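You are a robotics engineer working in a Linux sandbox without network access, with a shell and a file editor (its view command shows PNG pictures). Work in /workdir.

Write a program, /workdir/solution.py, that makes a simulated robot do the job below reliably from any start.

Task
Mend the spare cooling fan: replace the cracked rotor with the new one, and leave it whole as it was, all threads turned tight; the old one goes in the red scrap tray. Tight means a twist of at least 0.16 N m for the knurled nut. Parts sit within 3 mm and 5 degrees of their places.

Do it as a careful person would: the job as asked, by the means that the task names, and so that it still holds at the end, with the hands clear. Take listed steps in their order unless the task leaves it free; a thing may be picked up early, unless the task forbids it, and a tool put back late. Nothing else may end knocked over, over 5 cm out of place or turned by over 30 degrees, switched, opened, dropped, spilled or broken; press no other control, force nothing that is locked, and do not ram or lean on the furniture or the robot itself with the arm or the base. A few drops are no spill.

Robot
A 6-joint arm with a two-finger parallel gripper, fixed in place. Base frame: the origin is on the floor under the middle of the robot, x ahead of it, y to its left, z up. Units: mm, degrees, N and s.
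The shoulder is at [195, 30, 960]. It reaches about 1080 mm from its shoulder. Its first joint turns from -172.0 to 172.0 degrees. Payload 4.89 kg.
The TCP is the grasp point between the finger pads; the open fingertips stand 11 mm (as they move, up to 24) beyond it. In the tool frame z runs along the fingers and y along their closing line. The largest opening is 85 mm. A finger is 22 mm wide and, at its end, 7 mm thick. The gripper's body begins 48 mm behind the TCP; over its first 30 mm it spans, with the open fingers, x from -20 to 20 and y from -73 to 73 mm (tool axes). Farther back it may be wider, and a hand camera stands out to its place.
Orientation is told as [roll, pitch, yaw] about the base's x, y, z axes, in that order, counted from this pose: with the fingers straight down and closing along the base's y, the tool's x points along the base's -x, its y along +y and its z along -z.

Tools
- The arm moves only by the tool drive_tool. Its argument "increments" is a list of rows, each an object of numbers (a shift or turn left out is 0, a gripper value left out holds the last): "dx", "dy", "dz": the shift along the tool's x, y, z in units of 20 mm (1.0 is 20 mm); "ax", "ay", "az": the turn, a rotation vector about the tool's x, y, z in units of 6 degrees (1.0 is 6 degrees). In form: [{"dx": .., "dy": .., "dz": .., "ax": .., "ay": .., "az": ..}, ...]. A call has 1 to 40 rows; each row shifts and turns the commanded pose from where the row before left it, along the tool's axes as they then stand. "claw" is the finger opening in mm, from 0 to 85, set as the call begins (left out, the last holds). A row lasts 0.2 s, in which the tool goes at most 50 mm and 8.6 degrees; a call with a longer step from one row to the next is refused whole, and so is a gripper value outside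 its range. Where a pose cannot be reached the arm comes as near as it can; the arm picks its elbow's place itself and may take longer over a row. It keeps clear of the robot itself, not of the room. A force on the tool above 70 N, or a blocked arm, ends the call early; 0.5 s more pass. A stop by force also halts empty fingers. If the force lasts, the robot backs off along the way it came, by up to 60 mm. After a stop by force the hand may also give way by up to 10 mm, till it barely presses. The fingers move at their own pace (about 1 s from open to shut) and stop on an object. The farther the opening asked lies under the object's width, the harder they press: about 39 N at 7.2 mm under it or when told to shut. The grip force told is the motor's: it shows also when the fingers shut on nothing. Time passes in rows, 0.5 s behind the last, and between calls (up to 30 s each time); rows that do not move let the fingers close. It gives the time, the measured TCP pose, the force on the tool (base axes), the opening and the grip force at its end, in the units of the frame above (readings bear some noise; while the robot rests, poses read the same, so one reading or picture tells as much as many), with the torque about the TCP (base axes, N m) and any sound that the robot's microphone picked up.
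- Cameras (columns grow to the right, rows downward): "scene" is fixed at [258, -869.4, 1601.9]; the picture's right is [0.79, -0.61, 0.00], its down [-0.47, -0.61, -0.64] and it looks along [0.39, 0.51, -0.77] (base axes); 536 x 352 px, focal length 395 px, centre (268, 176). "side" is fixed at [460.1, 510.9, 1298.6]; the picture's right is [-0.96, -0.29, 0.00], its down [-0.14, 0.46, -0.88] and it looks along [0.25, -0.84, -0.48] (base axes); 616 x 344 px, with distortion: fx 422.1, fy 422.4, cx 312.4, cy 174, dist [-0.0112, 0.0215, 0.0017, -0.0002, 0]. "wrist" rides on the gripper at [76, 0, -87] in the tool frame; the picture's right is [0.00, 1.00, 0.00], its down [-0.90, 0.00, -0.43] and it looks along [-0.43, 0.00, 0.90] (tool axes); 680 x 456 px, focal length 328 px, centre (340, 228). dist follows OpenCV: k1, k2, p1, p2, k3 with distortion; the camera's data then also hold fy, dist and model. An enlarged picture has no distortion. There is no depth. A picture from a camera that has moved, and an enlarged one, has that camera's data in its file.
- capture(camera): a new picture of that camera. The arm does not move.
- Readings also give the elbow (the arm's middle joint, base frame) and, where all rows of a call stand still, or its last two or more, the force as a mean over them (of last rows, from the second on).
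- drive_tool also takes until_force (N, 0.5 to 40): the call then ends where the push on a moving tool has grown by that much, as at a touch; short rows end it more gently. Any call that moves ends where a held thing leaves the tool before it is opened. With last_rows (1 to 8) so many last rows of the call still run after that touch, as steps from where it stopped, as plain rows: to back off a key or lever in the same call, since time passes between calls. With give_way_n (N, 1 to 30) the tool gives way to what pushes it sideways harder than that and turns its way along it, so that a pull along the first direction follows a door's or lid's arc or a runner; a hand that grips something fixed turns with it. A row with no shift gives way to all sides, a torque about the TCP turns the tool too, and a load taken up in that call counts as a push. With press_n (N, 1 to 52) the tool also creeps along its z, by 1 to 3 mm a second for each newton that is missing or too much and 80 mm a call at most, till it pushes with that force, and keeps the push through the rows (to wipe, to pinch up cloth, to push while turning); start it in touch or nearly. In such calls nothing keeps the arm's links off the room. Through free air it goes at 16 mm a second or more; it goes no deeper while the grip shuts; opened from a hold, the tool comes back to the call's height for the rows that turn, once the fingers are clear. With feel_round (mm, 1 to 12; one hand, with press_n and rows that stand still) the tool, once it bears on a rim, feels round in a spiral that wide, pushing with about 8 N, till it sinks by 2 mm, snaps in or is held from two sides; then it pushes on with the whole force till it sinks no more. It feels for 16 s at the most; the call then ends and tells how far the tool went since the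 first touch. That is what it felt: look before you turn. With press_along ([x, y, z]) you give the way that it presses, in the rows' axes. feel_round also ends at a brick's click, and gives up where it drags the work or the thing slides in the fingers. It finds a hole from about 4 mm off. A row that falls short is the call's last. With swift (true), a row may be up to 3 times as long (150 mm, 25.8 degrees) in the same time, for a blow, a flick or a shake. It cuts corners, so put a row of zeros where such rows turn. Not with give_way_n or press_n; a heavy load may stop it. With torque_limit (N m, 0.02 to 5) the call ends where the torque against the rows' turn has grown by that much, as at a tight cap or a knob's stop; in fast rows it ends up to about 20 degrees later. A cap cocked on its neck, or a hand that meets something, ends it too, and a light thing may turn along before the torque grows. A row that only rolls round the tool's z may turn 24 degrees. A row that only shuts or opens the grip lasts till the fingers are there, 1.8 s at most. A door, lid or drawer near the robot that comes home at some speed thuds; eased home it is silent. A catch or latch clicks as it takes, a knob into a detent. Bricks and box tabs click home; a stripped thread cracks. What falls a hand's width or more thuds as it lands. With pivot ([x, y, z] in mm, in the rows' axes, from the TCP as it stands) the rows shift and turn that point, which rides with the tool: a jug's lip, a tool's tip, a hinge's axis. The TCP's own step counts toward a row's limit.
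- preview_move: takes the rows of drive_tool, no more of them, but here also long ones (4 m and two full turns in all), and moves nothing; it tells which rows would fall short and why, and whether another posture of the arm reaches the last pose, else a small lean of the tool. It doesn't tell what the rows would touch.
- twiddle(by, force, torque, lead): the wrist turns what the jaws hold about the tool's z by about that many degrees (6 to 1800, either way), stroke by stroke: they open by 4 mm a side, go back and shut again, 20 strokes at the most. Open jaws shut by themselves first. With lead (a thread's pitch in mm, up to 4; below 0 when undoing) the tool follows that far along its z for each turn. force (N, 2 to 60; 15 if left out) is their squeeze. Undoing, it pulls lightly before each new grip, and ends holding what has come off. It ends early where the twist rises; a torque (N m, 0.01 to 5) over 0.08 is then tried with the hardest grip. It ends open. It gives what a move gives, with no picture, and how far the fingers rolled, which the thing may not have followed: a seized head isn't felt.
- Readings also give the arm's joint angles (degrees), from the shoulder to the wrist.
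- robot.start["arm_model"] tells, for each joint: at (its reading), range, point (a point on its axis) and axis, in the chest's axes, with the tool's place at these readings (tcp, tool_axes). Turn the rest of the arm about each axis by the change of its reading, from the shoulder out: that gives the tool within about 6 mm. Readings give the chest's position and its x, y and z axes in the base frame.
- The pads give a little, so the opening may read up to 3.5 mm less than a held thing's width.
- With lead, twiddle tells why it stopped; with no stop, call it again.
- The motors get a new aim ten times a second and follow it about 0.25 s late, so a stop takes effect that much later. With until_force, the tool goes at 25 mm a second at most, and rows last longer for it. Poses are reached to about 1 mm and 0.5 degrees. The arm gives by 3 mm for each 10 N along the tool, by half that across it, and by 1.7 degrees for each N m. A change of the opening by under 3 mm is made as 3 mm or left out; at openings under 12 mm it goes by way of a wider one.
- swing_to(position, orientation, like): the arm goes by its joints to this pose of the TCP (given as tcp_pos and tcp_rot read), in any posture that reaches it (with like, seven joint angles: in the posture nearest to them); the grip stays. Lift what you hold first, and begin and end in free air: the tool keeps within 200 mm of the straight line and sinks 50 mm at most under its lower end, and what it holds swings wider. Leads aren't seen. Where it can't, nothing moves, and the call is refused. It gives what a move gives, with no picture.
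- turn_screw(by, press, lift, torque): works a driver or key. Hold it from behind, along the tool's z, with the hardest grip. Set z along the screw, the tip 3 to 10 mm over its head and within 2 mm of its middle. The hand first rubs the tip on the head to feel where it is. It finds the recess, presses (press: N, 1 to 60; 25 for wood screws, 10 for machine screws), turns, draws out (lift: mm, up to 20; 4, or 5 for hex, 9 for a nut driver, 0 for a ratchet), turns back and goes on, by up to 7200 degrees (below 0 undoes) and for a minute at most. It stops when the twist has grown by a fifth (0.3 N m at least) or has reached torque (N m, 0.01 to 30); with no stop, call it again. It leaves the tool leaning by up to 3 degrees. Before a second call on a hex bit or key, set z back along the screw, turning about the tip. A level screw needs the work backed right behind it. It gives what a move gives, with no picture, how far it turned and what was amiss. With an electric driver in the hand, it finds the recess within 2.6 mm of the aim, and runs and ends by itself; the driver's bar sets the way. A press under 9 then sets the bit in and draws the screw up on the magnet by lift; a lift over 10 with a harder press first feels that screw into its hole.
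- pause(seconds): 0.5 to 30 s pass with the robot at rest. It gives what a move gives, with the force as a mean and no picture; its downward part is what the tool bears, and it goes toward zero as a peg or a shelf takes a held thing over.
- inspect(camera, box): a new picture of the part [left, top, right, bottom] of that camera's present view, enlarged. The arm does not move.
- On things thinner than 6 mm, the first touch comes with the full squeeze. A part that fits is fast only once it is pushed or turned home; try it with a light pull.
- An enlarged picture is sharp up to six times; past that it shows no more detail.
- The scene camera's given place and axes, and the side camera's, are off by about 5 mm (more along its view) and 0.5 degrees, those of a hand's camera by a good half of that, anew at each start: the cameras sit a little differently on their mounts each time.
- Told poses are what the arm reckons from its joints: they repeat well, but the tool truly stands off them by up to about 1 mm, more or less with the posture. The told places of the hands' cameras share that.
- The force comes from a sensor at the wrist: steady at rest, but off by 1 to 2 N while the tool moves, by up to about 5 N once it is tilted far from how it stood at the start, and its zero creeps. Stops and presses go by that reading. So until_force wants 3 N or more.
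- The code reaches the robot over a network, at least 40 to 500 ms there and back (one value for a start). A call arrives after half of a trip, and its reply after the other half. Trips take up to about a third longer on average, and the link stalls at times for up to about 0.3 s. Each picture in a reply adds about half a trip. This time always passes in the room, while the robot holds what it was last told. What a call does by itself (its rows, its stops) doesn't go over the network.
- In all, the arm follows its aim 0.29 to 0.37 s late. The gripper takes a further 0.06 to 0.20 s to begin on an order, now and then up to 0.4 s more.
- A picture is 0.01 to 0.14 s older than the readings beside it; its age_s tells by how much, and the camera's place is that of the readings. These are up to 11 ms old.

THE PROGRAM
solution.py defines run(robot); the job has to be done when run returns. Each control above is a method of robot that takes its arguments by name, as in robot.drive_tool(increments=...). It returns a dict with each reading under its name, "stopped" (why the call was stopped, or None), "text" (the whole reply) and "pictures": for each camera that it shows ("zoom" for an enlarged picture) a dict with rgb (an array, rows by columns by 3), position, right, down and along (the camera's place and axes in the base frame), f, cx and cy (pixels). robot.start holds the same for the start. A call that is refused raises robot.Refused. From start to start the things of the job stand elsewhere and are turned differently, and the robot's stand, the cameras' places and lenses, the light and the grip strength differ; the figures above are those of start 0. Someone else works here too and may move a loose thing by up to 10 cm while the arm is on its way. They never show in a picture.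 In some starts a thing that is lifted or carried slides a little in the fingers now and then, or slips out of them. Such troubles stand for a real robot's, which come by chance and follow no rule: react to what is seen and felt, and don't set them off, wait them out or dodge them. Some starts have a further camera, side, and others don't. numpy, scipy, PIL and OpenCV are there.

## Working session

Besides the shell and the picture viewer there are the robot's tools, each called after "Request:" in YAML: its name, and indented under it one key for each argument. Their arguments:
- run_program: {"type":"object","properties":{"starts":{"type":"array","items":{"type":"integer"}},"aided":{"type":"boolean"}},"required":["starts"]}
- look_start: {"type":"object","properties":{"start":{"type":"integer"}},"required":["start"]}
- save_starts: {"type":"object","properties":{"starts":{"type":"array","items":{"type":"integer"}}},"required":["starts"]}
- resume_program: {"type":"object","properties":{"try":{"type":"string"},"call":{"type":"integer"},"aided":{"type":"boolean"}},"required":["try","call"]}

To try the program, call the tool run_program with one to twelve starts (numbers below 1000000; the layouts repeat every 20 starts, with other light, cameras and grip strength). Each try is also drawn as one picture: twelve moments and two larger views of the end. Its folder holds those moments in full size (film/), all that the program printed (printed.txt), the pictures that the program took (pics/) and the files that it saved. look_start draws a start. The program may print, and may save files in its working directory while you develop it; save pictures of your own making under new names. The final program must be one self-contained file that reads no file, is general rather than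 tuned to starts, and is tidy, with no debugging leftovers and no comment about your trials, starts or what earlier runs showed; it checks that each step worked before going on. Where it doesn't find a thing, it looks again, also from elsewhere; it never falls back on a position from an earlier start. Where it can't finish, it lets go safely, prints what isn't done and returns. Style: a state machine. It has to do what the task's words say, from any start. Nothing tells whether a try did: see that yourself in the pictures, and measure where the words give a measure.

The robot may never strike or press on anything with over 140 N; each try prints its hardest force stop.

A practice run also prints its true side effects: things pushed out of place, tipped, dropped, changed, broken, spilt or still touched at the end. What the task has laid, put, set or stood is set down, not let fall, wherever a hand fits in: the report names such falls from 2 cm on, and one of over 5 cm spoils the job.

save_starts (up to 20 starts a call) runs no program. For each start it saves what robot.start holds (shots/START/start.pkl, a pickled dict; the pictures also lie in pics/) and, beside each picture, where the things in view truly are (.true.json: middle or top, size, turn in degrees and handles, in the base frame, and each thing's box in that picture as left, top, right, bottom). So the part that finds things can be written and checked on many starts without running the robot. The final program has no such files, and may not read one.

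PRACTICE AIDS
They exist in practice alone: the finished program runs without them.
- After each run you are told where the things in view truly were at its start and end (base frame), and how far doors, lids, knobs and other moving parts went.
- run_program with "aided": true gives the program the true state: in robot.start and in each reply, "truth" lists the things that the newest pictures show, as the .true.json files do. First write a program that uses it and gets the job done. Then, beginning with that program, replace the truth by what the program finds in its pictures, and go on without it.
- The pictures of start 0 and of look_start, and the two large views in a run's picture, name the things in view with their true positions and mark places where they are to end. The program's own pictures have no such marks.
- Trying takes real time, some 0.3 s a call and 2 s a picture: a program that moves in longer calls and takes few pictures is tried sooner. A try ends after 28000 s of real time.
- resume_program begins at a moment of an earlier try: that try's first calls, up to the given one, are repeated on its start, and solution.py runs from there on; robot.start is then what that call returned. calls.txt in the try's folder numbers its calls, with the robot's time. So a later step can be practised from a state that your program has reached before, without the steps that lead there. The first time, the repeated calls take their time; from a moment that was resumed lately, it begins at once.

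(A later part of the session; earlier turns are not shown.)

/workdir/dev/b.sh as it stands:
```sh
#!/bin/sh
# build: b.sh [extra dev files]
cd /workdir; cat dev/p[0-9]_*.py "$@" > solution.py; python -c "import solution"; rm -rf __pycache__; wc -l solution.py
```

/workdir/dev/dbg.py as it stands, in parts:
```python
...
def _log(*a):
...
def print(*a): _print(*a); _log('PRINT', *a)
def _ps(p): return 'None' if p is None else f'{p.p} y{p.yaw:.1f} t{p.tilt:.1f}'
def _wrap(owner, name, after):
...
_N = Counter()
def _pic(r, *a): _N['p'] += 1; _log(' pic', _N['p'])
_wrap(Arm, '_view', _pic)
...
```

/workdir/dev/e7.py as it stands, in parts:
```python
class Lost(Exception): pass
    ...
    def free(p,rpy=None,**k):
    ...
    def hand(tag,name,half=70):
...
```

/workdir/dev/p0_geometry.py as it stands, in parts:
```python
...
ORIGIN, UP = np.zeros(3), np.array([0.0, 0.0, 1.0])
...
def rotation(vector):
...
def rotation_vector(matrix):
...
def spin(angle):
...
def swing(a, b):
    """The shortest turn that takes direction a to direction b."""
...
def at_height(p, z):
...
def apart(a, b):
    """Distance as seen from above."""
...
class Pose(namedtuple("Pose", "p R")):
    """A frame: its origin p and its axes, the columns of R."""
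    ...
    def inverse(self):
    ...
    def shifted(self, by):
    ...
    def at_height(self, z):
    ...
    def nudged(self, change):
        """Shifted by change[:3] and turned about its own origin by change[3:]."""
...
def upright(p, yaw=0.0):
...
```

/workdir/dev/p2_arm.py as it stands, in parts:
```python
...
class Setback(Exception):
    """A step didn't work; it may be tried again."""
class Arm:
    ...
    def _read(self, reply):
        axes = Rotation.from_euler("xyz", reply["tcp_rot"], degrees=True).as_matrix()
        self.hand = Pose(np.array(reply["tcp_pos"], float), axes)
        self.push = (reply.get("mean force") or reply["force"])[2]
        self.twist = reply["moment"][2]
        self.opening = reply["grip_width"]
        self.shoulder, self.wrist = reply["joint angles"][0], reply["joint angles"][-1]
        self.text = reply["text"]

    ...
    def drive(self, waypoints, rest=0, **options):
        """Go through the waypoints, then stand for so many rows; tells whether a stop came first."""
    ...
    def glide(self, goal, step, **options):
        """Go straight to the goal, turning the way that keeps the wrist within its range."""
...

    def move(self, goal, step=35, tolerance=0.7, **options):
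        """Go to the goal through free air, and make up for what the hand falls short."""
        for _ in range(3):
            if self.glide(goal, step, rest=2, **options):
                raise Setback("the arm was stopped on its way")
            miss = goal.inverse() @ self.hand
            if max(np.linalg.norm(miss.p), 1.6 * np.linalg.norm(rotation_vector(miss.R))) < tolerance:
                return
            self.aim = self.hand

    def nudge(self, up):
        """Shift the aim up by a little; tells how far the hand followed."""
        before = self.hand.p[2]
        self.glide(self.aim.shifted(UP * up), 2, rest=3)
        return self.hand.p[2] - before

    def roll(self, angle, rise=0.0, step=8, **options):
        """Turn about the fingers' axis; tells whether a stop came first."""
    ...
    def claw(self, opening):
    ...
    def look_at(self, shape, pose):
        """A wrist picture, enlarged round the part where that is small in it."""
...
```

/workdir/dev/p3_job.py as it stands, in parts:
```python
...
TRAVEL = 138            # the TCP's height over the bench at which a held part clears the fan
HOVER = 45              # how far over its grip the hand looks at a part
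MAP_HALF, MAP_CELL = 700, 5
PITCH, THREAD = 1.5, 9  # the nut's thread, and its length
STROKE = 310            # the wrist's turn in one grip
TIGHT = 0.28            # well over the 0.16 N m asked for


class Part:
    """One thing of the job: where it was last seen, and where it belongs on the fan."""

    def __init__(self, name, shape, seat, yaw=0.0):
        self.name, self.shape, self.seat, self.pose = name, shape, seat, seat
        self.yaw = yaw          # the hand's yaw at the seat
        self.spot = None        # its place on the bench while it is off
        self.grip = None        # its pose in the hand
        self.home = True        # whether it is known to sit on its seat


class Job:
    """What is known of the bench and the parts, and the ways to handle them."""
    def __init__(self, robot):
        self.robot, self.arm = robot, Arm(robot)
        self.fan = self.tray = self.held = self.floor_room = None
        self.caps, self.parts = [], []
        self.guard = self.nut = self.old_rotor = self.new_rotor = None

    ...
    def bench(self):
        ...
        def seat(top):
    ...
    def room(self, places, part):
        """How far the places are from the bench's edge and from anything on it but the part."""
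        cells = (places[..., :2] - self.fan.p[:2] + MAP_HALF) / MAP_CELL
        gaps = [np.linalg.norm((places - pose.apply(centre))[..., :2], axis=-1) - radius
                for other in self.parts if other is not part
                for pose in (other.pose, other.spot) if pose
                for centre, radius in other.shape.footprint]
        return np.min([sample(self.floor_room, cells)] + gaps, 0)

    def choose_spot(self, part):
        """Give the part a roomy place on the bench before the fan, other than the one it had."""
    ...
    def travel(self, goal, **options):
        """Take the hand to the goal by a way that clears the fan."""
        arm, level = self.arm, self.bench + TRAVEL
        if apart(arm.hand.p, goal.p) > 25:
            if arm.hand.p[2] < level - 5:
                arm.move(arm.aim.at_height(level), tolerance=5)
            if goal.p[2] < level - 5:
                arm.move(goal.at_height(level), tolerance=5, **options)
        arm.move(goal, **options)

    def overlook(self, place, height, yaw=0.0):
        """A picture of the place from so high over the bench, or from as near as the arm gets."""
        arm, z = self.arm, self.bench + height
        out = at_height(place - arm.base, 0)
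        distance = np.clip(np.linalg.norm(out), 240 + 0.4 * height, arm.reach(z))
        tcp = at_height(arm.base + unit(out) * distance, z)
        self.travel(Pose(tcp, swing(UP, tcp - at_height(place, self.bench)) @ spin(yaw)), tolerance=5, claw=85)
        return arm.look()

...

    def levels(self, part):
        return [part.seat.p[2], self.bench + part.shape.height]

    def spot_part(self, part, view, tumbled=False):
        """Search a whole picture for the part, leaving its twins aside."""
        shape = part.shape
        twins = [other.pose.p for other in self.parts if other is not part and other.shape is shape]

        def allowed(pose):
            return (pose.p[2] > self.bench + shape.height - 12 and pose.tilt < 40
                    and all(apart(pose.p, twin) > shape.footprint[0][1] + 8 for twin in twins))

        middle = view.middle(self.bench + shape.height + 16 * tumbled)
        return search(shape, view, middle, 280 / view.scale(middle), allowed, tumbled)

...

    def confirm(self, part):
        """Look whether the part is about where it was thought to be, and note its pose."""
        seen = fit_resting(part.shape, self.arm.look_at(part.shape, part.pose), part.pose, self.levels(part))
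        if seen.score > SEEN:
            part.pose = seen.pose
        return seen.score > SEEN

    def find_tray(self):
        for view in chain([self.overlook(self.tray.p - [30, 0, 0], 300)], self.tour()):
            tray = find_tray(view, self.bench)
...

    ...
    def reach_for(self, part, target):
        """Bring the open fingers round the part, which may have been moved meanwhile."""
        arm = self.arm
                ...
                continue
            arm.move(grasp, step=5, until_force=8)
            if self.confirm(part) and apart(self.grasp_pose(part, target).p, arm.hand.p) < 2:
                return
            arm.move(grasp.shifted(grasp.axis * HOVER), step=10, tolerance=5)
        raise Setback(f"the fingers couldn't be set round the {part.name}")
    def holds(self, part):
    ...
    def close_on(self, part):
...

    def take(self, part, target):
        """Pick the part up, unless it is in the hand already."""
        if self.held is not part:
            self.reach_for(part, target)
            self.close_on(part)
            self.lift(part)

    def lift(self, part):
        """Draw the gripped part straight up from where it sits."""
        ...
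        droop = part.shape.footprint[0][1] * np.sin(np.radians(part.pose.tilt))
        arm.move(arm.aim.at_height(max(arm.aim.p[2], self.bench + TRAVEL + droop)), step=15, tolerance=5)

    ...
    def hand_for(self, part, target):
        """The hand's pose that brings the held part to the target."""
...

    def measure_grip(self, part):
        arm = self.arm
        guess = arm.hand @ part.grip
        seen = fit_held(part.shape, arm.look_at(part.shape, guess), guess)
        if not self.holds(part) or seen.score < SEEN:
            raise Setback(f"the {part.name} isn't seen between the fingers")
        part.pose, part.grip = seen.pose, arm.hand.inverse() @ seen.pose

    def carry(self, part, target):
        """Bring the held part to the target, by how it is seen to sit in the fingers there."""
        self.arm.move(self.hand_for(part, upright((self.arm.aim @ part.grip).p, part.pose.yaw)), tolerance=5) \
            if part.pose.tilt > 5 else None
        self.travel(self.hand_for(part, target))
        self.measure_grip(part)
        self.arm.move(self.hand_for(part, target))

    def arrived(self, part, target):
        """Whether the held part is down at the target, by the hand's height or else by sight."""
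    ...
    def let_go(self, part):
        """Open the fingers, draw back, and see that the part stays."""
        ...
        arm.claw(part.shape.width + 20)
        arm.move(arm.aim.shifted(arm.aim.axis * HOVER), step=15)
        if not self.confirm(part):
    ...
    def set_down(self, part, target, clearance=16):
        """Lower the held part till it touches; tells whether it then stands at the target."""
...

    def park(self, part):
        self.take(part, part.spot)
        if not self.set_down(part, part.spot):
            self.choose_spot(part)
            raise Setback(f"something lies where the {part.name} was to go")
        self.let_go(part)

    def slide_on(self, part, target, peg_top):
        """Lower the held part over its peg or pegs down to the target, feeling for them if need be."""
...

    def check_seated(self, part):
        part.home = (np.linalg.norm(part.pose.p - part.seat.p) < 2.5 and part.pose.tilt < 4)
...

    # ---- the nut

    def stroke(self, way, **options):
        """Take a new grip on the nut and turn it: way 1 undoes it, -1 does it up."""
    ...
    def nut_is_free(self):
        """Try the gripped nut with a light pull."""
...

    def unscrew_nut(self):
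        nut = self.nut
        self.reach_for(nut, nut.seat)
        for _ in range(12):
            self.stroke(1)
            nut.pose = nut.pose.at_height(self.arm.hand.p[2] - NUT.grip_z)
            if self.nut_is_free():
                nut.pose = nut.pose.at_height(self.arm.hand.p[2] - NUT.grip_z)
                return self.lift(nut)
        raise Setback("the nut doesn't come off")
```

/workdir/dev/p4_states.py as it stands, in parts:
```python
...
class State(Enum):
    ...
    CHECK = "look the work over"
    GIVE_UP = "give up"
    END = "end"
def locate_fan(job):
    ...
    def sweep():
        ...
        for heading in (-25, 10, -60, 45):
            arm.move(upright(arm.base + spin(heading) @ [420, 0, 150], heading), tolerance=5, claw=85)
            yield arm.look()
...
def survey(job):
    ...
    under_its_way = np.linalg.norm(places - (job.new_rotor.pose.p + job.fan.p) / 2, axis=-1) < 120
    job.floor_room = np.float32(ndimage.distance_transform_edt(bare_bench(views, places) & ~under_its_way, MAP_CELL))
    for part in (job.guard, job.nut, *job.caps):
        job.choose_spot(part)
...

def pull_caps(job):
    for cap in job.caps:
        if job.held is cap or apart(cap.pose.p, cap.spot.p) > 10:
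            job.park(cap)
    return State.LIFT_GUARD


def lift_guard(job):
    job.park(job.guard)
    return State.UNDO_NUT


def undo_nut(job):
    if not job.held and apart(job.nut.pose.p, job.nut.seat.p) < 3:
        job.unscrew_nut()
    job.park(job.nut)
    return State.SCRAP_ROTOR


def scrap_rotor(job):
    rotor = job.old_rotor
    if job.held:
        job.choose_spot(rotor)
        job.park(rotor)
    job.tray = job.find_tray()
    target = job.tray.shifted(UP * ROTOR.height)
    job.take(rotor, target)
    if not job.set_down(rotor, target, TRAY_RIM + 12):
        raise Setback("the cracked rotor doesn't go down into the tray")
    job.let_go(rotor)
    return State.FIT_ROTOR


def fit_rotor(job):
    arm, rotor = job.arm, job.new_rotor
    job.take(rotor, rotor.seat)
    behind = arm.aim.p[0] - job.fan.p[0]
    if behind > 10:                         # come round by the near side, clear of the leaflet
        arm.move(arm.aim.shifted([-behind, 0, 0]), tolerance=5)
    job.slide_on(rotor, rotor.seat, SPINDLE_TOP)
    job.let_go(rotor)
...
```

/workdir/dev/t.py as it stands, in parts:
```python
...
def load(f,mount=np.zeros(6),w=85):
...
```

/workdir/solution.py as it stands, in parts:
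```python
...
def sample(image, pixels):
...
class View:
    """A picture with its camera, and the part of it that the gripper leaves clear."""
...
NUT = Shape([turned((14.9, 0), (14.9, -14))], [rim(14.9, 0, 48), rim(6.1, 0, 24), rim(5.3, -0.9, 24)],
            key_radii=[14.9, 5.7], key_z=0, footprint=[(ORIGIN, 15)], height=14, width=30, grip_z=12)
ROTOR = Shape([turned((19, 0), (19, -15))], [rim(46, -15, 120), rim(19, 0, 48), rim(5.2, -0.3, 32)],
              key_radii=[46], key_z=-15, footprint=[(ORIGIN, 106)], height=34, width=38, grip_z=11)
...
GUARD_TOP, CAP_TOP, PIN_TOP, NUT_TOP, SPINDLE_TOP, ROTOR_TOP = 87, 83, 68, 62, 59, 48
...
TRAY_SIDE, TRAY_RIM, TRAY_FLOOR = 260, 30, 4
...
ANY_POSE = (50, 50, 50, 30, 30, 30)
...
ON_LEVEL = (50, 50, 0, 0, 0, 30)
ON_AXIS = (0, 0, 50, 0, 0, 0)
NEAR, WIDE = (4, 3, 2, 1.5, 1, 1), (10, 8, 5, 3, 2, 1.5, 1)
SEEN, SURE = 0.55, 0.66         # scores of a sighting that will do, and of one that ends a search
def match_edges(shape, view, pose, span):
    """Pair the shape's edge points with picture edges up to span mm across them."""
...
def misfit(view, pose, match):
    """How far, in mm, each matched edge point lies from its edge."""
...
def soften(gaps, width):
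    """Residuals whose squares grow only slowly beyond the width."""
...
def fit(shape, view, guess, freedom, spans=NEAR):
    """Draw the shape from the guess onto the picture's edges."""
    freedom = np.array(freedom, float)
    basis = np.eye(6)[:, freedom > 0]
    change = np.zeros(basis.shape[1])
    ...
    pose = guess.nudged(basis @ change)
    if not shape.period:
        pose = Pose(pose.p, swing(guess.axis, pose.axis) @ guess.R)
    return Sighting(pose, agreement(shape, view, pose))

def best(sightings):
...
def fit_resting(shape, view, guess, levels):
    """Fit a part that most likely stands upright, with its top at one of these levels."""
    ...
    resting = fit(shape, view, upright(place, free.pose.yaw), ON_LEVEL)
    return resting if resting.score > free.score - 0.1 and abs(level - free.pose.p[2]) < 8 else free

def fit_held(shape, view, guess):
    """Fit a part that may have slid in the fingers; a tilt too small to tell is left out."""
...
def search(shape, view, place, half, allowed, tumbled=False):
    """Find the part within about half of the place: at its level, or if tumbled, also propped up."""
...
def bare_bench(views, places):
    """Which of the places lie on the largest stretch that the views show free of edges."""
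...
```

```bash
cd /workdir; wc -l dev/p*.py; f=runs/012_start23/log.txt; grep -v "^ drv\|^ pic" $f | cut -c1-100 | head -90; grep -c "^ pic" $f; echo; grep "^ drv" $f | sed -n 22,62p | cut -c1-175
```

```text
  108 dev/p0_geometry.py
  425 dev/p1_vision.py
  118 dev/p2_arm.py
  320 dev/p3_job.py
  230 dev/p4_states.py
 1201 total
STATE FIND_FAN -> CALIBRATE [ 603. -162.  734.] y-0.4 t0.0
CAL [-0.22, 2.16, 0.0, -0.04, 0.0, 0.13] [ 603.8 -159.9  734.4] y0.0 t0.0 28 0.1
STATE CALIBRATE -> SURVEY [ 603.8 -159.9  741. ] y0.0 t0.0
SEE find_tray [ 602.3 -482.2  745. ] y0.0 t0.0 0.86
SEE find_tray [ 599.6 -479.7  745. ] y0.0 t0.0 0.62
SEE find_tray [  45.9 -145.7  745. ] y0.0 t0.0 0.13
SEE find_tray [294.6 -33.4 745. ] y0.0 t0.0 0.14
SEE search [ 514.3 -261.9  775. ] y0.0 t0.0 0.31
SEE search [ 511.8 -254.6  775. ] y0.0 t0.0 0.31
SEE search [567.6 149.9 775. ] y0.0 t0.0 0.81
SEE search [567.6 149.9 775. ] y0.0 t0.0 0.81
SPOT guard [-260.  440.   37.]
SPOT nut [-210.    0.   14.]
SPOT cap [-210.  -90.   29.]
SPOT cap [-210.   90.   29.]
SPOT cap [-205. -175.   29.]
STATE SURVEY -> PULL_CAPS [ 603.8 -159.9  741. ] y0.0 t0.0
SEE fit_resting [ 738.2 -160.1  824. ] y0.0 t0.0 0.89
SEE fit_resting [ 737.9 -160.3  824. ] y0.0 t0.0 0.63
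SEE fit_held [ 397.4 -250.1  782.8] y-0.0 t4.7 0.96
GRIP cap [ 4.1 -0.6 -5.9] y-0.0 t4.9
SEE fit_resting [ 392.4 -249.9  770. ] y0.1 t0.0 1.0
SEE fit_resting [536.3 -42.9 826.6] y-0.0 t3.0 1.0
SEE fit_resting [535.8 -42.5 827. ] y-0.0 t2.8 0.99
SEE fit_held [394.1 -69.3 783.9] y60.1 t3.6 1.0
GRIP cap [-0.3  0.  -4.5] y60.1 t4.5
SEE fit_resting [393.8 -70.3 770. ] y60.1 t0.0 1.0
SEE fit_resting [ 537.1 -276.2  824. ] y0.0 t0.0 0.95
SEE fit_resting [ 536.6 -276.6  825.3] y-0.0 t3.3 0.95
SEE fit_held [ 398.5 -335.2  785.7] y-59.8 t4.7 0.96
GRIP cap [-1.2 -0.4 -1.2] y-59.9 t1.1
SEE fit_resting [ 400.2 -334.4  770. ] y-59.8 t0.0 1.0
STATE PULL_CAPS -> LIFT_GUARD [ 603.8 -159.9  741. ] y0.0 t0.0
SEE fit_resting [ 603.8 -159.8  828. ] y0.0 t0.0 0.79
SEE fit_resting [ 603.9 -160.1  828. ] y0.0 t0.0 0.78
SEE fit_held [343.7 280.4 787.5] y-2.6 t0.4 0.64
GRIP guard [  0.5  -0.1 -16.5] y-2.7 t0.7
SEE fit_resting [344.  279.6 777.2] y-1.8 t0.4 0.8
STATE LIFT_GUARD -> UNDO_NUT [ 603.8 -159.9  741. ] y0.0 t0.0
SEE fit_resting [ 537.3 -158.6  933. ] y0.0 t8.4 0.42
SEE search [532.9 -24.3 755. ] y0.0 t0.0 0.41
SEE search [ 531.8 -158.6 1013. ] y-0.9 t9.2 0.65
SEE search [713.3 -47.4 755. ] y0.0 t0.0 0.47
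SEE search [ 600.5 -156.6  819.7] y-0.2 t1.9 0.71
SEE fit_resting [ 534.9 -150.4  947.7] y-0.3 t4.6 0.42
SEE search [ 805.3 -234.9  755. ] y0.0 t0.0 0.36
SEE search [ 528.9 -155.  1012.3] y0.5 t9.1 0.7
SEE fit_resting [ 483.6 -153.9 1151. ] y-0.1 t28.5 0.4
SEE search [547.6 -22.3 755. ] y0.0 t0.0 0.48
SEE search [ 603.3 -159.8  803.4] y0.0 t2.3 0.82
SEE fit_resting [ 604.  -160.2  803. ] y0.0 t0.0 0.85
SEE fit_resting [ 604.  -160.3  803. ] y0.0 t0.0 0.89
SEE fit_held [ 393.2 -160.2  771.7] y-124.6 t0.3 0.89
GRIP nut [ -0.8  -0.5 -11.4] y-124.5 t0.2
SEE fit_resting [ 393.5 -160.   755. ] y-124.6 t0.0 0.9
STATE UNDO_NUT -> SCRAP_ROTOR [ 603.8 -159.9  741. ] y0.0 t0.0
SEE find_tray [ 602.8 -480.4  745. ] y0.0 t0.0 0.84
SEE fit_resting [ 603.7 -160.   789. ] y0.0 t0.0 0.9
SEE fit_resting [ 603.8 -160.3  789. ] y0.0 t0.0 0.98
SEE fit_held [ 603.1 -480.6  820.5] y0.0 t0.1 0.99
GRIP cracked rotor [  0.2  -0.4 -11.5] y0.1 t0.1
SEE fit_resting [ 602.9 -480.1  778.6] y0.0 t0.1 0.93
STATE SCRAP_ROTOR -> FIT_ROTOR [ 603.8 -159.9  741. ] y0.0 t0.0
SEE fit_resting [568.1 149.2 775. ] y-0.0 t0.0 0.98
SEE fit_resting [568.1 149.1 775. ] y-0.0 t0.0 0.94
SEE fit_held [ 603.9 -160.7  847.5] y0.5 t0.1 0.86
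GRIP new rotor [  0.6  -0.7 -11.8] y0.2 t0.1
SEE fit_resting [ 604.4 -160.1  789. ] y-0.0 t0.0 0.94
STATE FIT_ROTOR -> START_NUT [ 603.8 -159.9  741. ] y0.0 t0.0
SEE fit_resting [ 393.4 -160.1  755. ] y-124.6 t0.0 0.9
SEE fit_resting [ 393.6 -160.3  755. ] y-124.6 t0.0 0.93
STATE START_NUT -> None [ 603.8 -159.9  741. ] y0.0 t0.0
49

 drv 11 {} [ 393.6 -249.6  878.5] y-0.0 t0.2 aim- [-0.   0.3  0.5] Mz 0.01 w 21.6 j6 -55.6 t: 66.2 force: [-0.2, 0.0, -0.3]
 drv 3 {} [ 393.3 -249.5  788.7] y-0.0 t0.2 aim- [0.3 0.2 0.2] Mz 0.02 w 21.6 j6 -55.6 t: 68.0 force: [0.5, -0.3, -0.4]
 drv 1 {} [ 389.5 -249.4  790.7] y0.1 t5.0 aim- [-0.3  0.2  0.8] Mz 0.01 w 21.6 j6 -58.4 t: 69.7 force: [0.5, -0.3, -0.3]
 drv 1 {} [ 388.9 -248.7  791.9] y0.1 t4.6 aim- [ 0.3 -0.5 -0.4] Mz 0.02 w 21.6 j6 -58.4 t: 71.0 force: [0.0, -0.9, -0.3]
 drv 1 {} [ 388.8 -250.3  791.8] y0.1 t5.0 aim- [ 0.4  1.1 -0.3] Mz 0.01 w 21.6 j6 -58.6 t: 72.3 force: [0.1, -0.5, -0.2]
 drv 8 {'until_force': 3.5} [ 390.2 -249.5  772.5] y0.1 t5.0 aim- [-1.1  0.2 -0. ] Mz 0.02 w 21.6 j6 -58.3 t: 74.7 force: [0.5, -0.7, 1.8] stopped in row 8: the force on the t
 drv 0 {'claw': 42} [ 390.1 -249.5  772.5] y0.1 t5.0 aim- [-1.   0.2 -0. ] Mz 0.01 w 42.0 j6 -58.3 t: 76.1 force: [0.2, -0.1, 1.0]
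 drv 3 {} [ 386.1 -248.7  817.7] y0.1 t5.0 aim- [-0.8 -0.2 -0.4] Mz 0.0 w 42.0 j6 -58.8 t: 77.8 force: [0.2, -0.5, -0.2]
 drv 1 {} [ 385.3 -249.2  817.4] y-0.4 t4.6 aim- [ 0.   0.3 -0.1] Mz 0.02 w 42.0 j6 -58.4 t: 79.1 force: [0.7, -0.6, -0.3]
 drv 1 {} [ 385.3 -249.2  816.7] y0.1 t5.0 aim- [0.  0.3 0.6] Mz 0.01 w 42.0 j6 -59.0 t: 80.4 force: [0.8, -0.5, 0.6]
 drv 2 {} [ 385.2 -249.   878.5] y0.1 t4.9 aim- [0.1 0.1 0.5] Mz 0.0 w 42.0 j6 -59.0 t: 82.3 force: [0.4, -0.1, -0.5]
 drv 9 {'claw': 42} [535.9 -43.1 879.5] y-59.6 t0.1 aim- [ 0.8 -0.8 -0.5] Mz 0.01 w 42.0 j6 38.0 t: 85.2 force: [0.0, -0.6, -0.5]
 drv 1 {'claw': 42} [536.  -43.4 872.2] y-59.6 t0.1 aim- [ 0.7 -0.5 -0.2] Mz 0.02 w 42.0 j6 38.0 t: 86.5 force: [0.0, -0.5, 0.2]
 drv 1 {'claw': 42} [536.8 -44.  872.3] y-60.1 t0.1 aim- [-0.1  0.1 -0.3] Mz 0.02 w 42.0 j6 38.5 t: 87.8 force: [0.0, 0.0, -0.1]
 drv 9 {'until_force': 8} [536.3 -43.5 830.2] y-60.1 t2.9 aim- [ 0.   0.5 -0.6] Mz 0.0 w 42.0 j6 37.6 t: 91.0 force: [0.1, -0.8, -0.4]
 drv 1 {'until_force': 8} [536.4 -42.2 829.3] y-60.1 t2.9 aim- [-0.1 -0.8  0.3] Mz 0.01 w 42.0 j6 37.7 t: 92.4 force: [0.3, -0.4, -0.4]
 drv 1 {'until_force': 8} [536.5 -43.5 829.4] y-60.0 t3.1 aim- [-0.2  0.5  0.2] Mz 0.0 w 42.0 j6 37.3 t: 93.7 force: [-0.5, -0.8, -1.0]
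 drv 0 {'claw': 6} [536.8 -43.4 829.6] y-60.1 t3.5 aim- [-0.5  0.4 -0. ] Mz 0.0 w 21.6 j6 37.2 t: 95.5 force: [1.6, 0.8, -0.3]
 drv 10 {'until_force': 30} [536.1 -43.1 877.5] y-60.1 t3.5 aim- [0.2 0.1 0.1] Mz -0.01 w 21.6 j6 37.3 t: 98.3 force: [0.2, -0.7, -0.6] heard: pop
 drv 1 {} [536.1 -42.9 879.4] y-60.1 t3.5 aim- [ 0.2 -0.1  0.1] Mz -0.01 w 21.6 j6 37.3 t: 99.6 force: [0.4, -0.3, -0.5]
 drv 8 {} [394.3 -69.2 878.2] y0.0 t0.6 aim- [ 0.6 -0.3  0.8] Mz 0.0 w 21.6 j6 -34.6 t: 102.3 force: [0.5, -0.9, -0.2]
 drv 3 {} [394.5 -69.4 788.4] y0.0 t0.6 aim- [ 0.4 -0.1  0.2] Mz 0.0 w 21.6 j6 -34.5 t: 104.0 force: [-0.3, 0.0, 0.1]
 drv 1 {} [394.5 -69.3 788.4] y0.0 t1.1 aim- [ 0.4 -0.2  0.2] Mz 0.02 w 21.6 j6 -34.1 t: 105.3 force: [-0.2, -0.2, 0.1]
 drv 1 {} [394.5 -69.9 790.2] y-0.0 t4.8 aim- [-0.1  0.   0.2] Mz 0.0 w 21.6 j6 -32.9 t: 106.9 force: [0.1, -0.1, -1.3]
 drv 8 {'until_force': 3.5} [394.4 -70.  775.1] y-0.0 t4.8 aim- [ 0.   0.1 -0. ] Mz 0.01 w 21.6 j6 -32.9 t: 109.0 force: [-0.6, -0.3, 0.5] stopped in row 8: the force on the t
 drv 0 {'claw': 42} [394.4 -70.  775.1] y-0.0 t4.8 aim- [ 0.   0.1 -0. ] Mz 0.01 w 42.0 j6 -32.9 t: 110.5 force: [-0.5, -0.5, -0.4]
 drv 3 {} [398.  -69.3 819.7] y-0.0 t4.8 aim- [-0.1 -0.8  0.3] Mz -0.01 w 42.0 j6 -32.5 t: 112.3 force: [-0.2, -0.7, -0.8]
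 drv 1 {} [397.5 -70.7 820.4] y-0.0 t4.2 aim- [ 0.4  0.6 -0.4] Mz -0.01 w 42.0 j6 -33.0 t: 113.6 force: [0.2, -0.5, -0.9]
 drv 1 {} [398.8 -69.9 819. ] y-0.0 t4.9 aim- [-0.9 -0.2  1. ] Mz -0.01 w 42.0 j6 -32.5 t: 114.9 force: [0.0, -0.5, -0.7]
 drv 2 {} [397.8 -69.5 879.2] y-0.0 t4.9 aim- [ 1.  -0.4 -0.2] Mz -0.01 w 42.0 j6 -32.5 t: 116.8 force: [0.1, -0.3, -0.9]
 drv 9 {'claw': 42} [ 536.2 -275.8  879.8] y59.9 t0.2 aim- [ 0.6 -0.2 -0.8] Mz 0.0 w 42.0 j6 -104.2 t: 119.7 force: [0.0, -0.5, -0.1]
 drv 1 {'claw': 42} [ 536.2 -275.7  872.7] y59.9 t0.2 aim- [ 0.6 -0.3 -0.7] Mz 0.02 w 42.0 j6 -104.1 t: 121.0 force: [-0.1, -0.7, 0.1]
 drv 1 {'claw': 42} [ 536.2 -275.7  872.8] y59.9 t0.2 aim- [ 0.6 -0.3 -0.8] Mz 0.02 w 42.0 j6 -104.1 t: 122.3 force: [0.3, -0.5, 0.0]
 drv 1 {'claw': 42} [ 537.  -276.3  871.6] y60.4 t0.3 aim- [-0.2  0.3  0.4] Mz 0.0 w 42.0 j6 -104.4 t: 123.7 force: [-0.3, -0.4, 0.1]
 drv 9 {'until_force': 8} [ 537.2 -276.5  826.5] y59.9 t0.2 aim- [-0.1  0.3  0.5] Mz 0.02 w 42.0 j6 -104.1 t: 126.9 force: [-0.2, -0.2, -0.4]
 drv 0 {'claw': 6} [ 536.9 -276.3  826.6] y59.9 t0.2 aim- [0.2 0.1 0.4] Mz 0.01 w 21.6 j6 -104.1 t: 128.8 force: [-1.5, 0.3, 0.3]
 drv 10 {'until_force': 30} [ 536.9 -276.1  874.7] y59.9 t0.2 aim- [ 0.2 -0.1  0.3] Mz -0.01 w 21.6 j6 -104.1 t: 131.5 force: [0.0, -0.2, -1.3] heard: pop
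 drv 1 {} [ 536.8 -276.3  879.6] y59.9 t0.2 aim- [0.3 0.1 0. ] Mz -0.01 w 21.6 j6 -104.1 t: 132.8 force: [0.2, -0.5, -1.0]
 drv 8 {} [ 399.6 -334.8  878.8] y0.1 t3.6 aim- [-0.5 -0.2  0.2] Mz 0.0 w 21.6 j6 -62.8 t: 135.5 force: [1.1, -0.6, -0.5]
 drv 3 {} [ 399.6 -334.8  787. ] y0.1 t3.6 aim- [-0.5 -0.2  0.3] Mz 0.01 w 21.6 j6 -62.8 t: 137.3 force: [0.4, -0.7, -0.4]
 drv 1 {} [ 400.1 -334.8  787.3] y0.1 t1.0 aim- [-0.1  0.3 -0.2] Mz 0.0 w 21.6 j6 -60.6 t: 138.9 force: [0.3, -0.3, -0.6]
```

```bash
cd /workdir; ls runs/012_start23/pics | sed -n 50,70p | tr '\n' ' '; grep -n "^ pic\|SEE fit_resting \[ 537.3" runs/012_start23/log.txt | grep -B1 SEE; grep "CALIBRATE ->\|GRIP\|search" runs/012_start20/log.txt; grep -A14 "STATE LIFT_GUARD" runs/012_start23/log.txt | cut -c1-150; f=$(ls runs/012_start23/pics/*.png | sed -n 29,34p); python dev/m.py a 3 -h $f; cat $(ls runs/012_start23/pics/*.json | sed -n 29p)
```

```text
097_zoom.png 104_zoom.json 104_zoom.png 113_zoom.json 113_zoom.png 116_wrist.json 116_wrist.png 121_wrist.json 121_wrist.png 129_wrist.json 129_wrist.png 135_wrist.json 135_wrist.png 141_zoom.json 141_zoom.png 143_wrist.json 143_wrist.png 146_wrist.json 146_wrist.png 150_zoom.json 150_zoom.png 153: pic 28
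154:SEE fit_resting [ 537.3 -158.6  933. ] y0.0 t8.4 0.42
STATE CALIBRATE -> SURVEY [ 754.1 -310.1  740.5] y0.1 t0.0
SEE search [ 669.8 -405.3  774.5] y0.0 t0.0 0.32
SEE search [ 662.5 -403.8  774.5] y0.0 t0.0 0.38
SEE search [665.9 -43.2 774.5] y0.0 t0.0 0.76
SEE search [666.1 -43.5 774.5] y0.0 t0.0 0.82
GRIP cap [ 1.  -0.2 -5.6] y-0.3 t3.5
GRIP cap [-0.9 -0.4 -3.3] y59.7 t0.0
GRIP cap [ 0.7 -0.8 -5.4] y-59.6 t3.9
GRIP guard [ -0.5  -0.6 -10.3] y-0.0 t0.0
GRIP nut [ -0.7  -0.3 -11.7] y-120.8 t0.0
GRIP cracked rotor [  0.7  -0.6 -11.9] y42.9 t8.0
GRIP new rotor [ -0.6  -0.4 -11.6] y-0.1 t0.3
STATE LIFT_GUARD -> UNDO_NUT [ 603.8 -159.9  741. ] y0.0 t0.0
 drv 2 {} [342.1 280.2 878.3] y2.9 t0.7 aim- [0.4 0.  0.7] Mz 0.0 w 59.6 j6 22.3 t: 180.1 force: [0.3, -0.6, -0.8]
 drv 15 {'claw': 50} [ 604.8 -159.3  879.6] y0.2 t0.4 aim- [-1.  -0.6 -0.6] Mz 0.0 w 49.6 j6 -30.2 t: 184.2 force: [-0.2, -0.1, -0.8]
 drv 1 {'claw': 50} [ 605.  -159.   860.8] y0.2 t0.4 aim- [-1.2 -0.9 -0.8] Mz 0.01 w 49.6 j6 -30.2 t: 185.5 force: [-0.2, -0.4, 0.0]
 drv 1 {'claw': 50} [ 604.1 -160.1  859.6] y0.2 t0.3 aim- [-0.3  0.2  0.4] Mz 0.01 w 49.6 j6 -30.1 t: 186.8 force: [-0.1, 0.0, -0.4]
 pic 28
SEE fit_resting [ 537.3 -158.6  933. ] y0.0 t8.4 0.42
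 drv 3 {'claw': 85} [ 603.7 -160.   931.1] y0.2 t0.3 aim- [ 0.1  0.1 -0.1] Mz 0.0 w 85.2 j6 -30.1 t: 189.0 force: [0.5, -0.5, -0.7]
 pic 29
SEE search [532.9 -24.3 755. ] y0.0 t0.0 0.41
SEE search [ 531.8 -158.6 1013. ] y-0.9 t9.2 0.65
 drv 6 {'claw': 85} [ 603.9 -160.2 1020.6] y-39.8 t0.0 aim- [-0.1  0.3  0.4] Mz 0.0 w 85.2 j6 9.7 t: 205.7 force: [-0.2, -0.4, -0.5]
 pic 30
SEE search [713.3 -47.4 755. ] y0.0 t0.0 0.47
SEE search [ 600.5 -156.6  819.7] y-0.2 t1.9 0.71
{"position": [526.5, -161.4, 924.9], "right": [-0.0047, 1.0, 0.0072], "down": [0.9023, 0.0012, 0.4312], "along": [0.4312, 0.0085, -0.9022], "f": 328.1, "cx": 340.0, "cy": 228.0, "age_s": 0.027}
```

View /workdir/v/a.png

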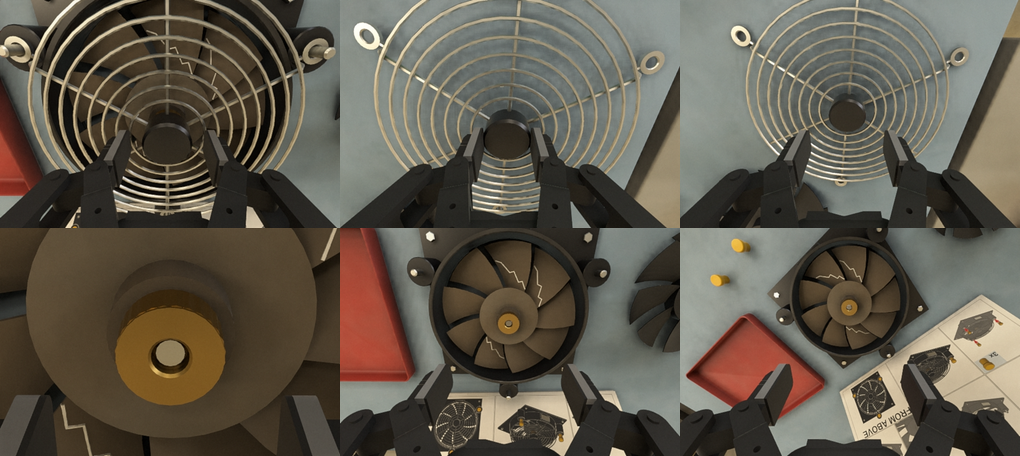

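```bash
cd /workdir; cat >> dev/t.py <<'E'
def pic(run,n,mount,w):
    """View of the n-th logged wrist picture of a run (hand pose rebuilt from the log)."""
    import re
    fs=[f for f in sorted(glob.glob(f'/workdir/runs/{run}/pics/*.json')) if ('wrist' in f or 'zoom' in f) and '/000_' not in f and 'true' not in f]
    j=json.load(open(fs[n-1])); j['rgb']=np.asarray(Image.open(fs[n-1][:-4]+'png').convert('RGB'))
    L=open(f'/workdir/runs/{run}/log.txt').read(); m=re.search(rf' pic {n} (.*)',L)
    if m: a=np.array(json.loads(m.group(1))); return View(j,Pose(a[:3],rotation(a[3:6])),a[6],a[7:])
    A=np.array([j['right'],j['down'],j['along']]).T; A0=np.array([[0,1,0],[.9026,0,.4305],[.4305,0,-.9026]]).T; R=A@A0.T
    return View(j,Pose(j['position']-R@[-76,0,87],R),w,np.array(mount))
E
sed -i "s/_log(' pic', _N\['p'\])/_log(' pic', _N['p'], np.r_[a[0].hand.p, rotation_vector(a[0].hand.R), a[0].opening, a[0].mount].round(2).tolist())/" dev/dbg.py
cat > dev/t6.py <<'E'
from t import *
v=pic('012_start23',28,[-.22,2.16,6.6,-.04,0,.13],49.6); g=upright([603.8,-159.9,803]); print(v.hand.p,v.f)
for fr in (ANY_POSE,ON_LEVEL):
  for k in range(1,7):
    r=fit(NUT,v,g,fr,NEAR[:k]); print(r.pose.p,round(r.pose.tilt,1),round(r.score,2))
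r=fit(NUT,v,g,ON_LEVEL,WIDE); print(r.pose.p,r.score)
E
python dev/t6.py
```

```text
[ 603.46 -160.45  859.22] 1226.0
[ 598.07 -160.08  814.6 ] 1.3 0.18
[ 593.55 -159.86  823.61] 1.8 0.15
[ 584.64 -159.82  841.12] 1.3 0.16
[ 550.24 -158.95  908.79] 6.7 0.21
[ 543.51 -158.7   922.06] 4.0 0.35
[ 542.63 -158.92  924.56] 3.2 0.33
[ 603.95 -160.16  803.  ] 0.0 0.86
[ 603.97 -160.12  803.  ] 0.0 0.86
[ 603.96 -160.13  803.  ] 0.0 0.86
[ 603.96 -160.15  803.  ] 0.0 0.86
[ 603.95 -160.15  803.  ] 0.0 0.86
[ 603.95 -160.15  803.  ] 0.0 0.86
[ 603.96 -160.15  803.  ] 0.85625
```

```bash
cd /workdir; cat >> dev/t6.py <<'E'
m=match_edges(NUT,v,g,4); np.set_printoptions(precision=1); print(misfit(v,g,m))
E
python dev/t6.py | tail -7
```

```text
[ 603.95 -160.15  803.  ] 0.0 0.86
[ 603.96 -160.15  803.  ] 0.85625
[ 0.2  0.1  0.1  0.1  0.   0.1 -0.  -0.  -0.1 -0.1 -0.1 -0.  -0.1  0.1 -0.1  0.2 -0.3 -0.2 -0.2 -0.1 -0.2 -0.1 -0.1 -0.1 -0.  -0.   0.   0.   0.1  0.1  0.1  0.2  0.2
  0.6  0.4  0.6  0.4  0.4  0.4  0.3  0.3  0.3  0.3  0.3  0.2  0.2  0.2  0.2 -1.  -1.  -1.1 -1.1 -1.2 -1.1 -1.1 -1.  -1.9 -1.4 -1.  -0.8 -0.6 -0.7 -0.8 -1.  -1.4 -0.5
 -2.1 -0.7 -0.8 -0.9 -0.9 -1.   0.1 -2.1 -2.1 -2.  -1.9 -1.8 -1.6 -1.4 -1.1 -0.8 -0.5 -0.4 -0.3 -0.3 -0.3 -0.4 -0.6 -0.9 -1.2 -1.4  0.2  0.2  0.2  0.2  0.1 -0.   0.1
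  0.1 -0.   0.  -0.   0.  -0.1 -0.1 -0.1 -0.1 -0.1 -0.1 -0.2 -0.2 -0.2 -0.2 -0.2 -0.3 -0.3 -0.3 -0.3 -0.3 -0.3 -0.3 -0.4 -0.3 -0.4 -0.4 -0.5 -0.5 -0.3  0.1  1.1  1.3
  2.5 -0.2  2.8 -0.1 -0.1 -0.1 -0.1 -0.  -0.1  0.  -0.   0.1  0.   0.1  0.1  0.2  0.   0.2  0.1  3.6  3.1  2.7  2.   0.8  0.8 -0.1  0.1 -0.1]
```

```bash
cd /workdir; cat >> dev/t6.py <<'E'
r=fit(NUT,v,g,ANY_POSE,(4,)); print(r.pose, (soften(misfit(v,g,m),4/3)**2).sum(), (soften(misfit(v,r.pose,m),4/3)**2).sum())
E
python dev/t6.py | tail -3
```

```text
Pose(p=array([ 598.1, -160.1,  814.6]), R=array([[ 1., -0., -0.],
       [-0.,  1., -0.],
       [ 0.,  0.,  1.]])) 36.5386271567056 98.9907745559855
```

```bash
cd /workdir; cat > dev/ed.py <<'E'
def edit(f,*pairs):
    f='/workdir/dev/'+f; s=open(f).read()
    for p in pairs:
        if len(p)==2:
            assert s.count(p[0])==1,(s.count(p[0]),p[0]); s=s.replace(*p)
        else:
            a=s.index(p[0]); b=s.index(p[1],a) if p[1] else len(s); s=s[:a]+p[2]+s[b:]
    open(f,'w').write(s)
E
cd dev; python - <<'E'
from ed import edit
edit('p1_vision.py',
('''    freedom = np.array(freedom, float)
''','''    freedom = np.r_[freedom[:5], freedom[5] if shape.period else 0.0]
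'''),
('''    if not shape.period:
        pose = Pose(pose.p, swing(guess.axis, pose.axis) @ guess.R)
''',''),
("resting.score > free.score - 0.1 and","resting.score > 0.8 * free.score and"))
edit('p2_arm.py',
('    def move(','    def nudge','''    def move(self, goal, step=35, tolerance=2.0, **options):
        """Go to the goal through free air, and make up for what the hand falls short."""
        for _ in range(3):
            if self.glide(goal, step, rest=2, **options):
                raise Setback("the arm was stopped on its way")
            miss = np.r_[self.hand.p - goal.p, rotation_vector(self.hand.R @ goal.R.T)]
            size = max(np.linalg.norm(miss[:3]), 1.4 * np.linalg.norm(miss[3:]))
            if size < tolerance:
                return
            self.aim = goal.nudged(miss if size > 1.5 else 0.6 * miss)

'''),
('''        self.shoulder, self.wrist = reply["joint angles"][0], reply["joint angles"][-1]''','''        self.wrist = reply["joint angles"][-1]'''))
edit('p3_job.py',
('MAP_HALF, MAP_CELL = 700, 5','EXACT = 0.7             # how closely the hand has to meet a pose that matters\nMAP_HALF, MAP_CELL = 700, 5'),
('TIGHT = 0.28 ','TIGHT = 0.3  '),
('self.fan = self.tray = self.held = self.floor_room = None','self.step = self.fan = self.tray = self.held = self.bench_room = None'),
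('sample(self.floor_room','sample(self.bench_room'),
('''                arm.move(arm.aim.at_height(level), tolerance=5)''','''                arm.move(arm.aim.at_height(level))'''),
('goal.at_height(level), tolerance=5, **options','goal.at_height(level), **options'),
('@ spin(yaw)), tolerance=5, claw=85','@ spin(yaw)), claw=85'),
('    def levels(','    def spot_part',''),
('(pose.p[2] > self.bench + shape.height - 12 and pose.tilt < 40','(-12 < pose.p[2] - self.bench - shape.height < 90 and pose.tilt < 40'),
('    def confirm(','    def find_tray','''    def confirm(self, part, view=None):
        """Look whether the part is about where it was thought to be, and note its pose."""
        view = view or self.arm.look_at(part.shape, part.pose)
        if part is self.nut and part.home:
            seen = best(fit(NUT, view, part.seat.shifted(UP * up), ON_AXIS) for up in (0, THREAD / 2, THREAD))
        else:
            floor = self.tray.p[2] if apart(part.pose.p, self.tray.p) < TRAY_SIDE / 2 else self.bench
            seen = fit_resting(part.shape, view, part.pose, (part.seat.p[2], floor + part.shape.height))
        if seen.score > SEEN:
            part.pose = seen.pose
        return seen.score > SEEN

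'''),
('arm.move(grasp, step=5, until_force=8)','arm.move(grasp, 5, EXACT, until_force=8)'),
('HOVER), step=10, tolerance=5)','HOVER), 10)'),
('    def take(','    def lift','''    def take(self, part, target):
        self.reach_for(part, target)
        self.close_on(part)
        self.lift(part)

'''),
('+ droop)), step=15, tolerance=5)','+ droop)), 15)'),
('    def measure_grip(','    def arrived','''    def measure_grip(self, part):
        """See how the held part sits in the fingers."""
        arm = self.arm
        if not self.holds(part):
            raise Setback(f"the {part.name} is no longer between the fingers")
        guess = arm.hand @ part.grip
        seen = fit_held(part.shape, arm.look_at(part.shape, guess), guess)
        if seen.score > SEEN:
            part.grip = arm.hand.inverse() @ seen.pose

    def carry(self, part, target):
        """Bring the held part to the target, by how it is seen to sit in the fingers there."""
        self.travel(self.hand_for(part, target))
        self.measure_grip(part)
        self.arm.move(self.hand_for(part, target), 10, EXACT)

'''),
('arm.aim.axis * HOVER), step=15)','arm.aim.axis * HOVER), 15)'),
('    def park(','    def slide_on','''    def park(self, part):
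        """Stand the held part on its spot on the bench."""
        if not self.set_down(part, part.spot):
            self.choose_spot(part)
            raise Setback(f"something lies where the {part.name} was to go")
        self.let_go(part)

'''),
('    def check_seated(','    # ---- the nut','''    def leave_seated(self, part):
        self.let_go(part)
        if not part.on_seat():
            raise Setback(f"the {part.name} isn't on its seat")
        part.home = True

'''),
('''        self.home = True        # whether it is known to sit on its seat
''','''        self.home = True        # whether it is fitted to the fan

    def on_seat(self):
        return np.linalg.norm(self.pose.p - self.seat.p) < 2.5 and self.pose.tilt < 4.5
'''),
('    def unscrew_nut(',None,'''    def unscrew_nut(self):
        """Turn the nut till it comes free, and lift it off."""
        arm, nut = self.arm, self.nut
        for _ in range(12):
            self.stroke(1)
            if self.nut_is_free():
                nut.pose, nut.yaw = nut.seat.at_height(arm.hand.p[2] - NUT.grip_z), arm.hand.yaw
                return self.lift(nut)
        raise Setback("the nut doesn't come off")


'''))
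edit('p4_states.py',
('''    GIVE_UP = "give up"''','''    RECOVER = "clear the hand"
    GIVE_UP = "let go safely"'''),
('heading), tolerance=5, claw=85)','heading), claw=85)'),
('    job.floor_room =','    for part in (job.guard','''    free = bare_bench(views, places) & ~under_its_way
    job.bench_room = np.float32(ndimage.distance_transform_edt(free, MAP_CELL))
'''),
('def pull_caps(',None,'''def pull_caps(job):
    for cap in job.caps:
        if apart(cap.pose.p, cap.spot.p) > 20:
            job.take(cap, cap.spot)
            job.park(cap)
    return State.LIFT_GUARD


def lift_guard(job):
    guard = job.guard
    if apart(guard.pose.p, guard.spot.p) > 20:
        job.take(guard, guard.spot)
        job.park(guard)
    return State.UNDO_NUT


def undo_nut(job):
    nut = job.nut
    if nut.home:
        job.reach_for(nut, nut.seat)
        job.unscrew_nut()
    else:
        job.take(nut, nut.spot)
    job.park(nut)
    return State.SCRAP_ROTOR


def scrap_rotor(job):
    rotor = job.old_rotor
    job.tray = job.find_tray()
    target = job.tray.shifted(UP * ROTOR.height)
    job.take(rotor, target)
    if not job.set_down(rotor, target, TRAY_RIM + 12):
        raise Setback("the cracked rotor doesn't go down into the tray")
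    job.let_go(rotor)
    return State.CHECK if job.guard.home else State.FIT_ROTOR


def fit_rotor(job):
    arm, rotor = job.arm, job.new_rotor
    job.take(rotor, rotor.seat)
    behind = arm.aim.p[0] - job.fan.p[0]
    if behind > 10:                         # come round by the near side, clear of the leaflet
        arm.move(arm.aim.shifted([-behind, 0, 0]))
    job.slide_on(rotor, rotor.seat, SPINDLE_TOP)
    job.leave_seated(rotor)
    return State.START_NUT


def start_nut(job):
    arm, nut = job.arm, job.nut
    job.take(nut, nut.seat)
    job.slide_on(nut, nut.seat.shifted(UP * (THREAD - 1)), SPINDLE_TOP)
    arm.nudge(-2)
    arm.roll(-STROKE, -PITCH * STROKE / 360, torque_limit=0.15)
    arm.nudge(arm.hand.p[2] - arm.aim.p[2])
    if job.nut_is_free():
        raise Setback("the nut didn't take its thread")
    nut.home = True
    job.let_go(nut)
    return State.TIGHTEN_NUT


def tighten_nut(job):
    """Run the nut down till it bears; then, in a fresh grip, turn it on by its measured twist."""
    arm, nut = job.arm, job.nut
    job.reach_for(nut, nut.seat)
    if not any(job.stroke(-1, torque_limit=0.12) for _ in range(10)):
        raise Setback("the nut turns without coming to bear")
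    if arm.hand.p[2] - NUT.grip_z > nut.seat.p[2] + 3:
        print("The nut jams on its way down; it is started anew.")
        job.unscrew_nut()
        job.park(nut)
        return State.START_NUT
    arm.claw(NUT.width + 12)
    arm.roll(arm.wrist, step=20, rest=3)
    unloaded = arm.twist
    job.close_on(nut)
    for _ in range(50):
        arm.roll(-1.5, rest=2)
        if arm.twist - unloaded > TIGHT:
            print(f"The nut is tightened to {arm.twist - unloaded:.2f} N m.")
            job.leave_seated(nut)
            return State.FIT_GUARD
    raise Setback("the nut doesn't get tight")


def fit_guard(job):
    guard = job.guard
    job.take(guard, guard.seat)
    job.slide_on(guard, guard.seat, PIN_TOP)
    job.leave_seated(guard)
    return State.FIT_CAPS


def fit_caps(job):
    arm = job.arm
    for cap in job.caps:
        if cap.home:
            continue
        job.take(cap, cap.seat)
        unloaded = arm.push
        job.slide_on(cap, cap.seat, PIN_TOP)
        for _ in range(6):
            arm.nudge(-2.5)
            if arm.push - unloaded > FIRM:
                break
        else:
            raise Setback("the cap doesn't bear a firm push")
        arm.nudge(arm.hand.p[2] - arm.aim.p[2])
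        job.leave_seated(cap)
    return State.CHECK


def check(job):
    job.tray = job.find_tray()
    rotor = job.old_rotor
    if not job.confirm(rotor, job.overlook(rotor.pose.p, 190)) or apart(rotor.pose.p, job.tray.p) > 40:
        return State.SCRAP_ROTOR
    view = job.overlook(job.fan.p, 210)
    for cap in job.caps:
        cap.home = job.confirm(cap, view) and cap.on_seat()
    if not all(cap.home for cap in job.caps):
        return State.FIT_CAPS
    print("The fan is mended, and the cracked rotor lies in the scrap tray.")
    return State.END


def recover(job):
    """After a setback: note what was dropped, rise into free air and stand what is held aside."""
    arm, part = job.arm, job.held
    arm.drive([], rest=5)
    if part and not job.holds(part):
        job.held, part.pose = None, upright(at_height(arm.hand.p, job.bench + GUARD_TOP))
    if not job.held:
        arm.claw(min(arm.opening + 20, 85))
    if job.fan and arm.hand.p[2] < job.bench + TRAVEL - 5:
        arm.move(arm.aim.at_height(job.bench + TRAVEL), 5, until_force=30)
    if job.held:
        if not part.spot:
            job.choose_spot(part)
        job.park(part)
    return job.step


def give_up(job):
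    arm, steps = job.arm, list(State)
    undone = steps[steps.index(job.step):steps.index(State.RECOVER)]
    print("Not done: " + "; ".join(step.value for step in undone) + ".")
    if job.held:
        arm.glide(arm.aim.at_height(job.bench), 4, until_force=3.5)
    arm.claw(min(arm.opening + 20, 85))
    if job.fan:
        arm.glide(arm.aim.at_height(job.bench + 200), 5, until_force=30)
    return State.END


HANDLERS = {State.FIND_FAN: locate_fan, State.CALIBRATE: measure_fan, State.SURVEY: survey,
            State.PULL_CAPS: pull_caps, State.LIFT_GUARD: lift_guard, State.UNDO_NUT: undo_nut,
            State.SCRAP_ROTOR: scrap_rotor, State.FIT_ROTOR: fit_rotor, State.START_NUT: start_nut,
            State.TIGHTEN_NUT: tighten_nut, State.FIT_GUARD: fit_guard, State.FIT_CAPS: fit_caps,
            State.CHECK: check, State.RECOVER: recover, State.GIVE_UP: give_up}
TRIES = 6


def run(robot):
    job, state, visits = Job(robot), State.FIND_FAN, Counter()
    while state is not State.END:
        if state is not State.RECOVER:
            job.step = state
        visits[job.step, state] += 1
        if visits[job.step, state] > TRIES:
            state = State.GIVE_UP
        try:
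            state = HANDLERS[state](job)
        except (Setback, robot.Refused) as trouble:
            print(f"Trying to {state.value}: {trouble}.")
            state = State.END if state is State.GIVE_UP else State.RECOVER
'''))
edit('p3_job.py',('\n\nclass Part:','FIRM = 16               # the push that sends a cap home\n\n\nclass Part:'))
E
sed -i 's/STEPS/HANDLERS/g' dbg.py; cat >> dbg.py <<'E'
_wrap(Job, 'confirm', lambda r, s, p, *a: p is s.nut and p.home and _log('SEE nut', r, _ps(p.pose)))
E
./b.sh dev/dbg.py; sed -n 1,12p p3_job.py
```

```text
1263 solution.py
# ---------------------------------------------------------------- handling

TRAVEL = 138            # the TCP's height over the bench at which a held part clears the fan
HOVER = 45              # how far over its grip the hand looks at a part
EXACT = 0.7             # how closely the hand has to meet a pose that matters
MAP_HALF, MAP_CELL = 700, 5
PITCH, THREAD = 1.5, 9  # the nut's thread, and its length
STROKE = 310            # the wrist's turn in one grip
TIGHT = 0.3             # well over the 0.16 N m asked for
FIRM = 16               # the push that sends a cap home
```

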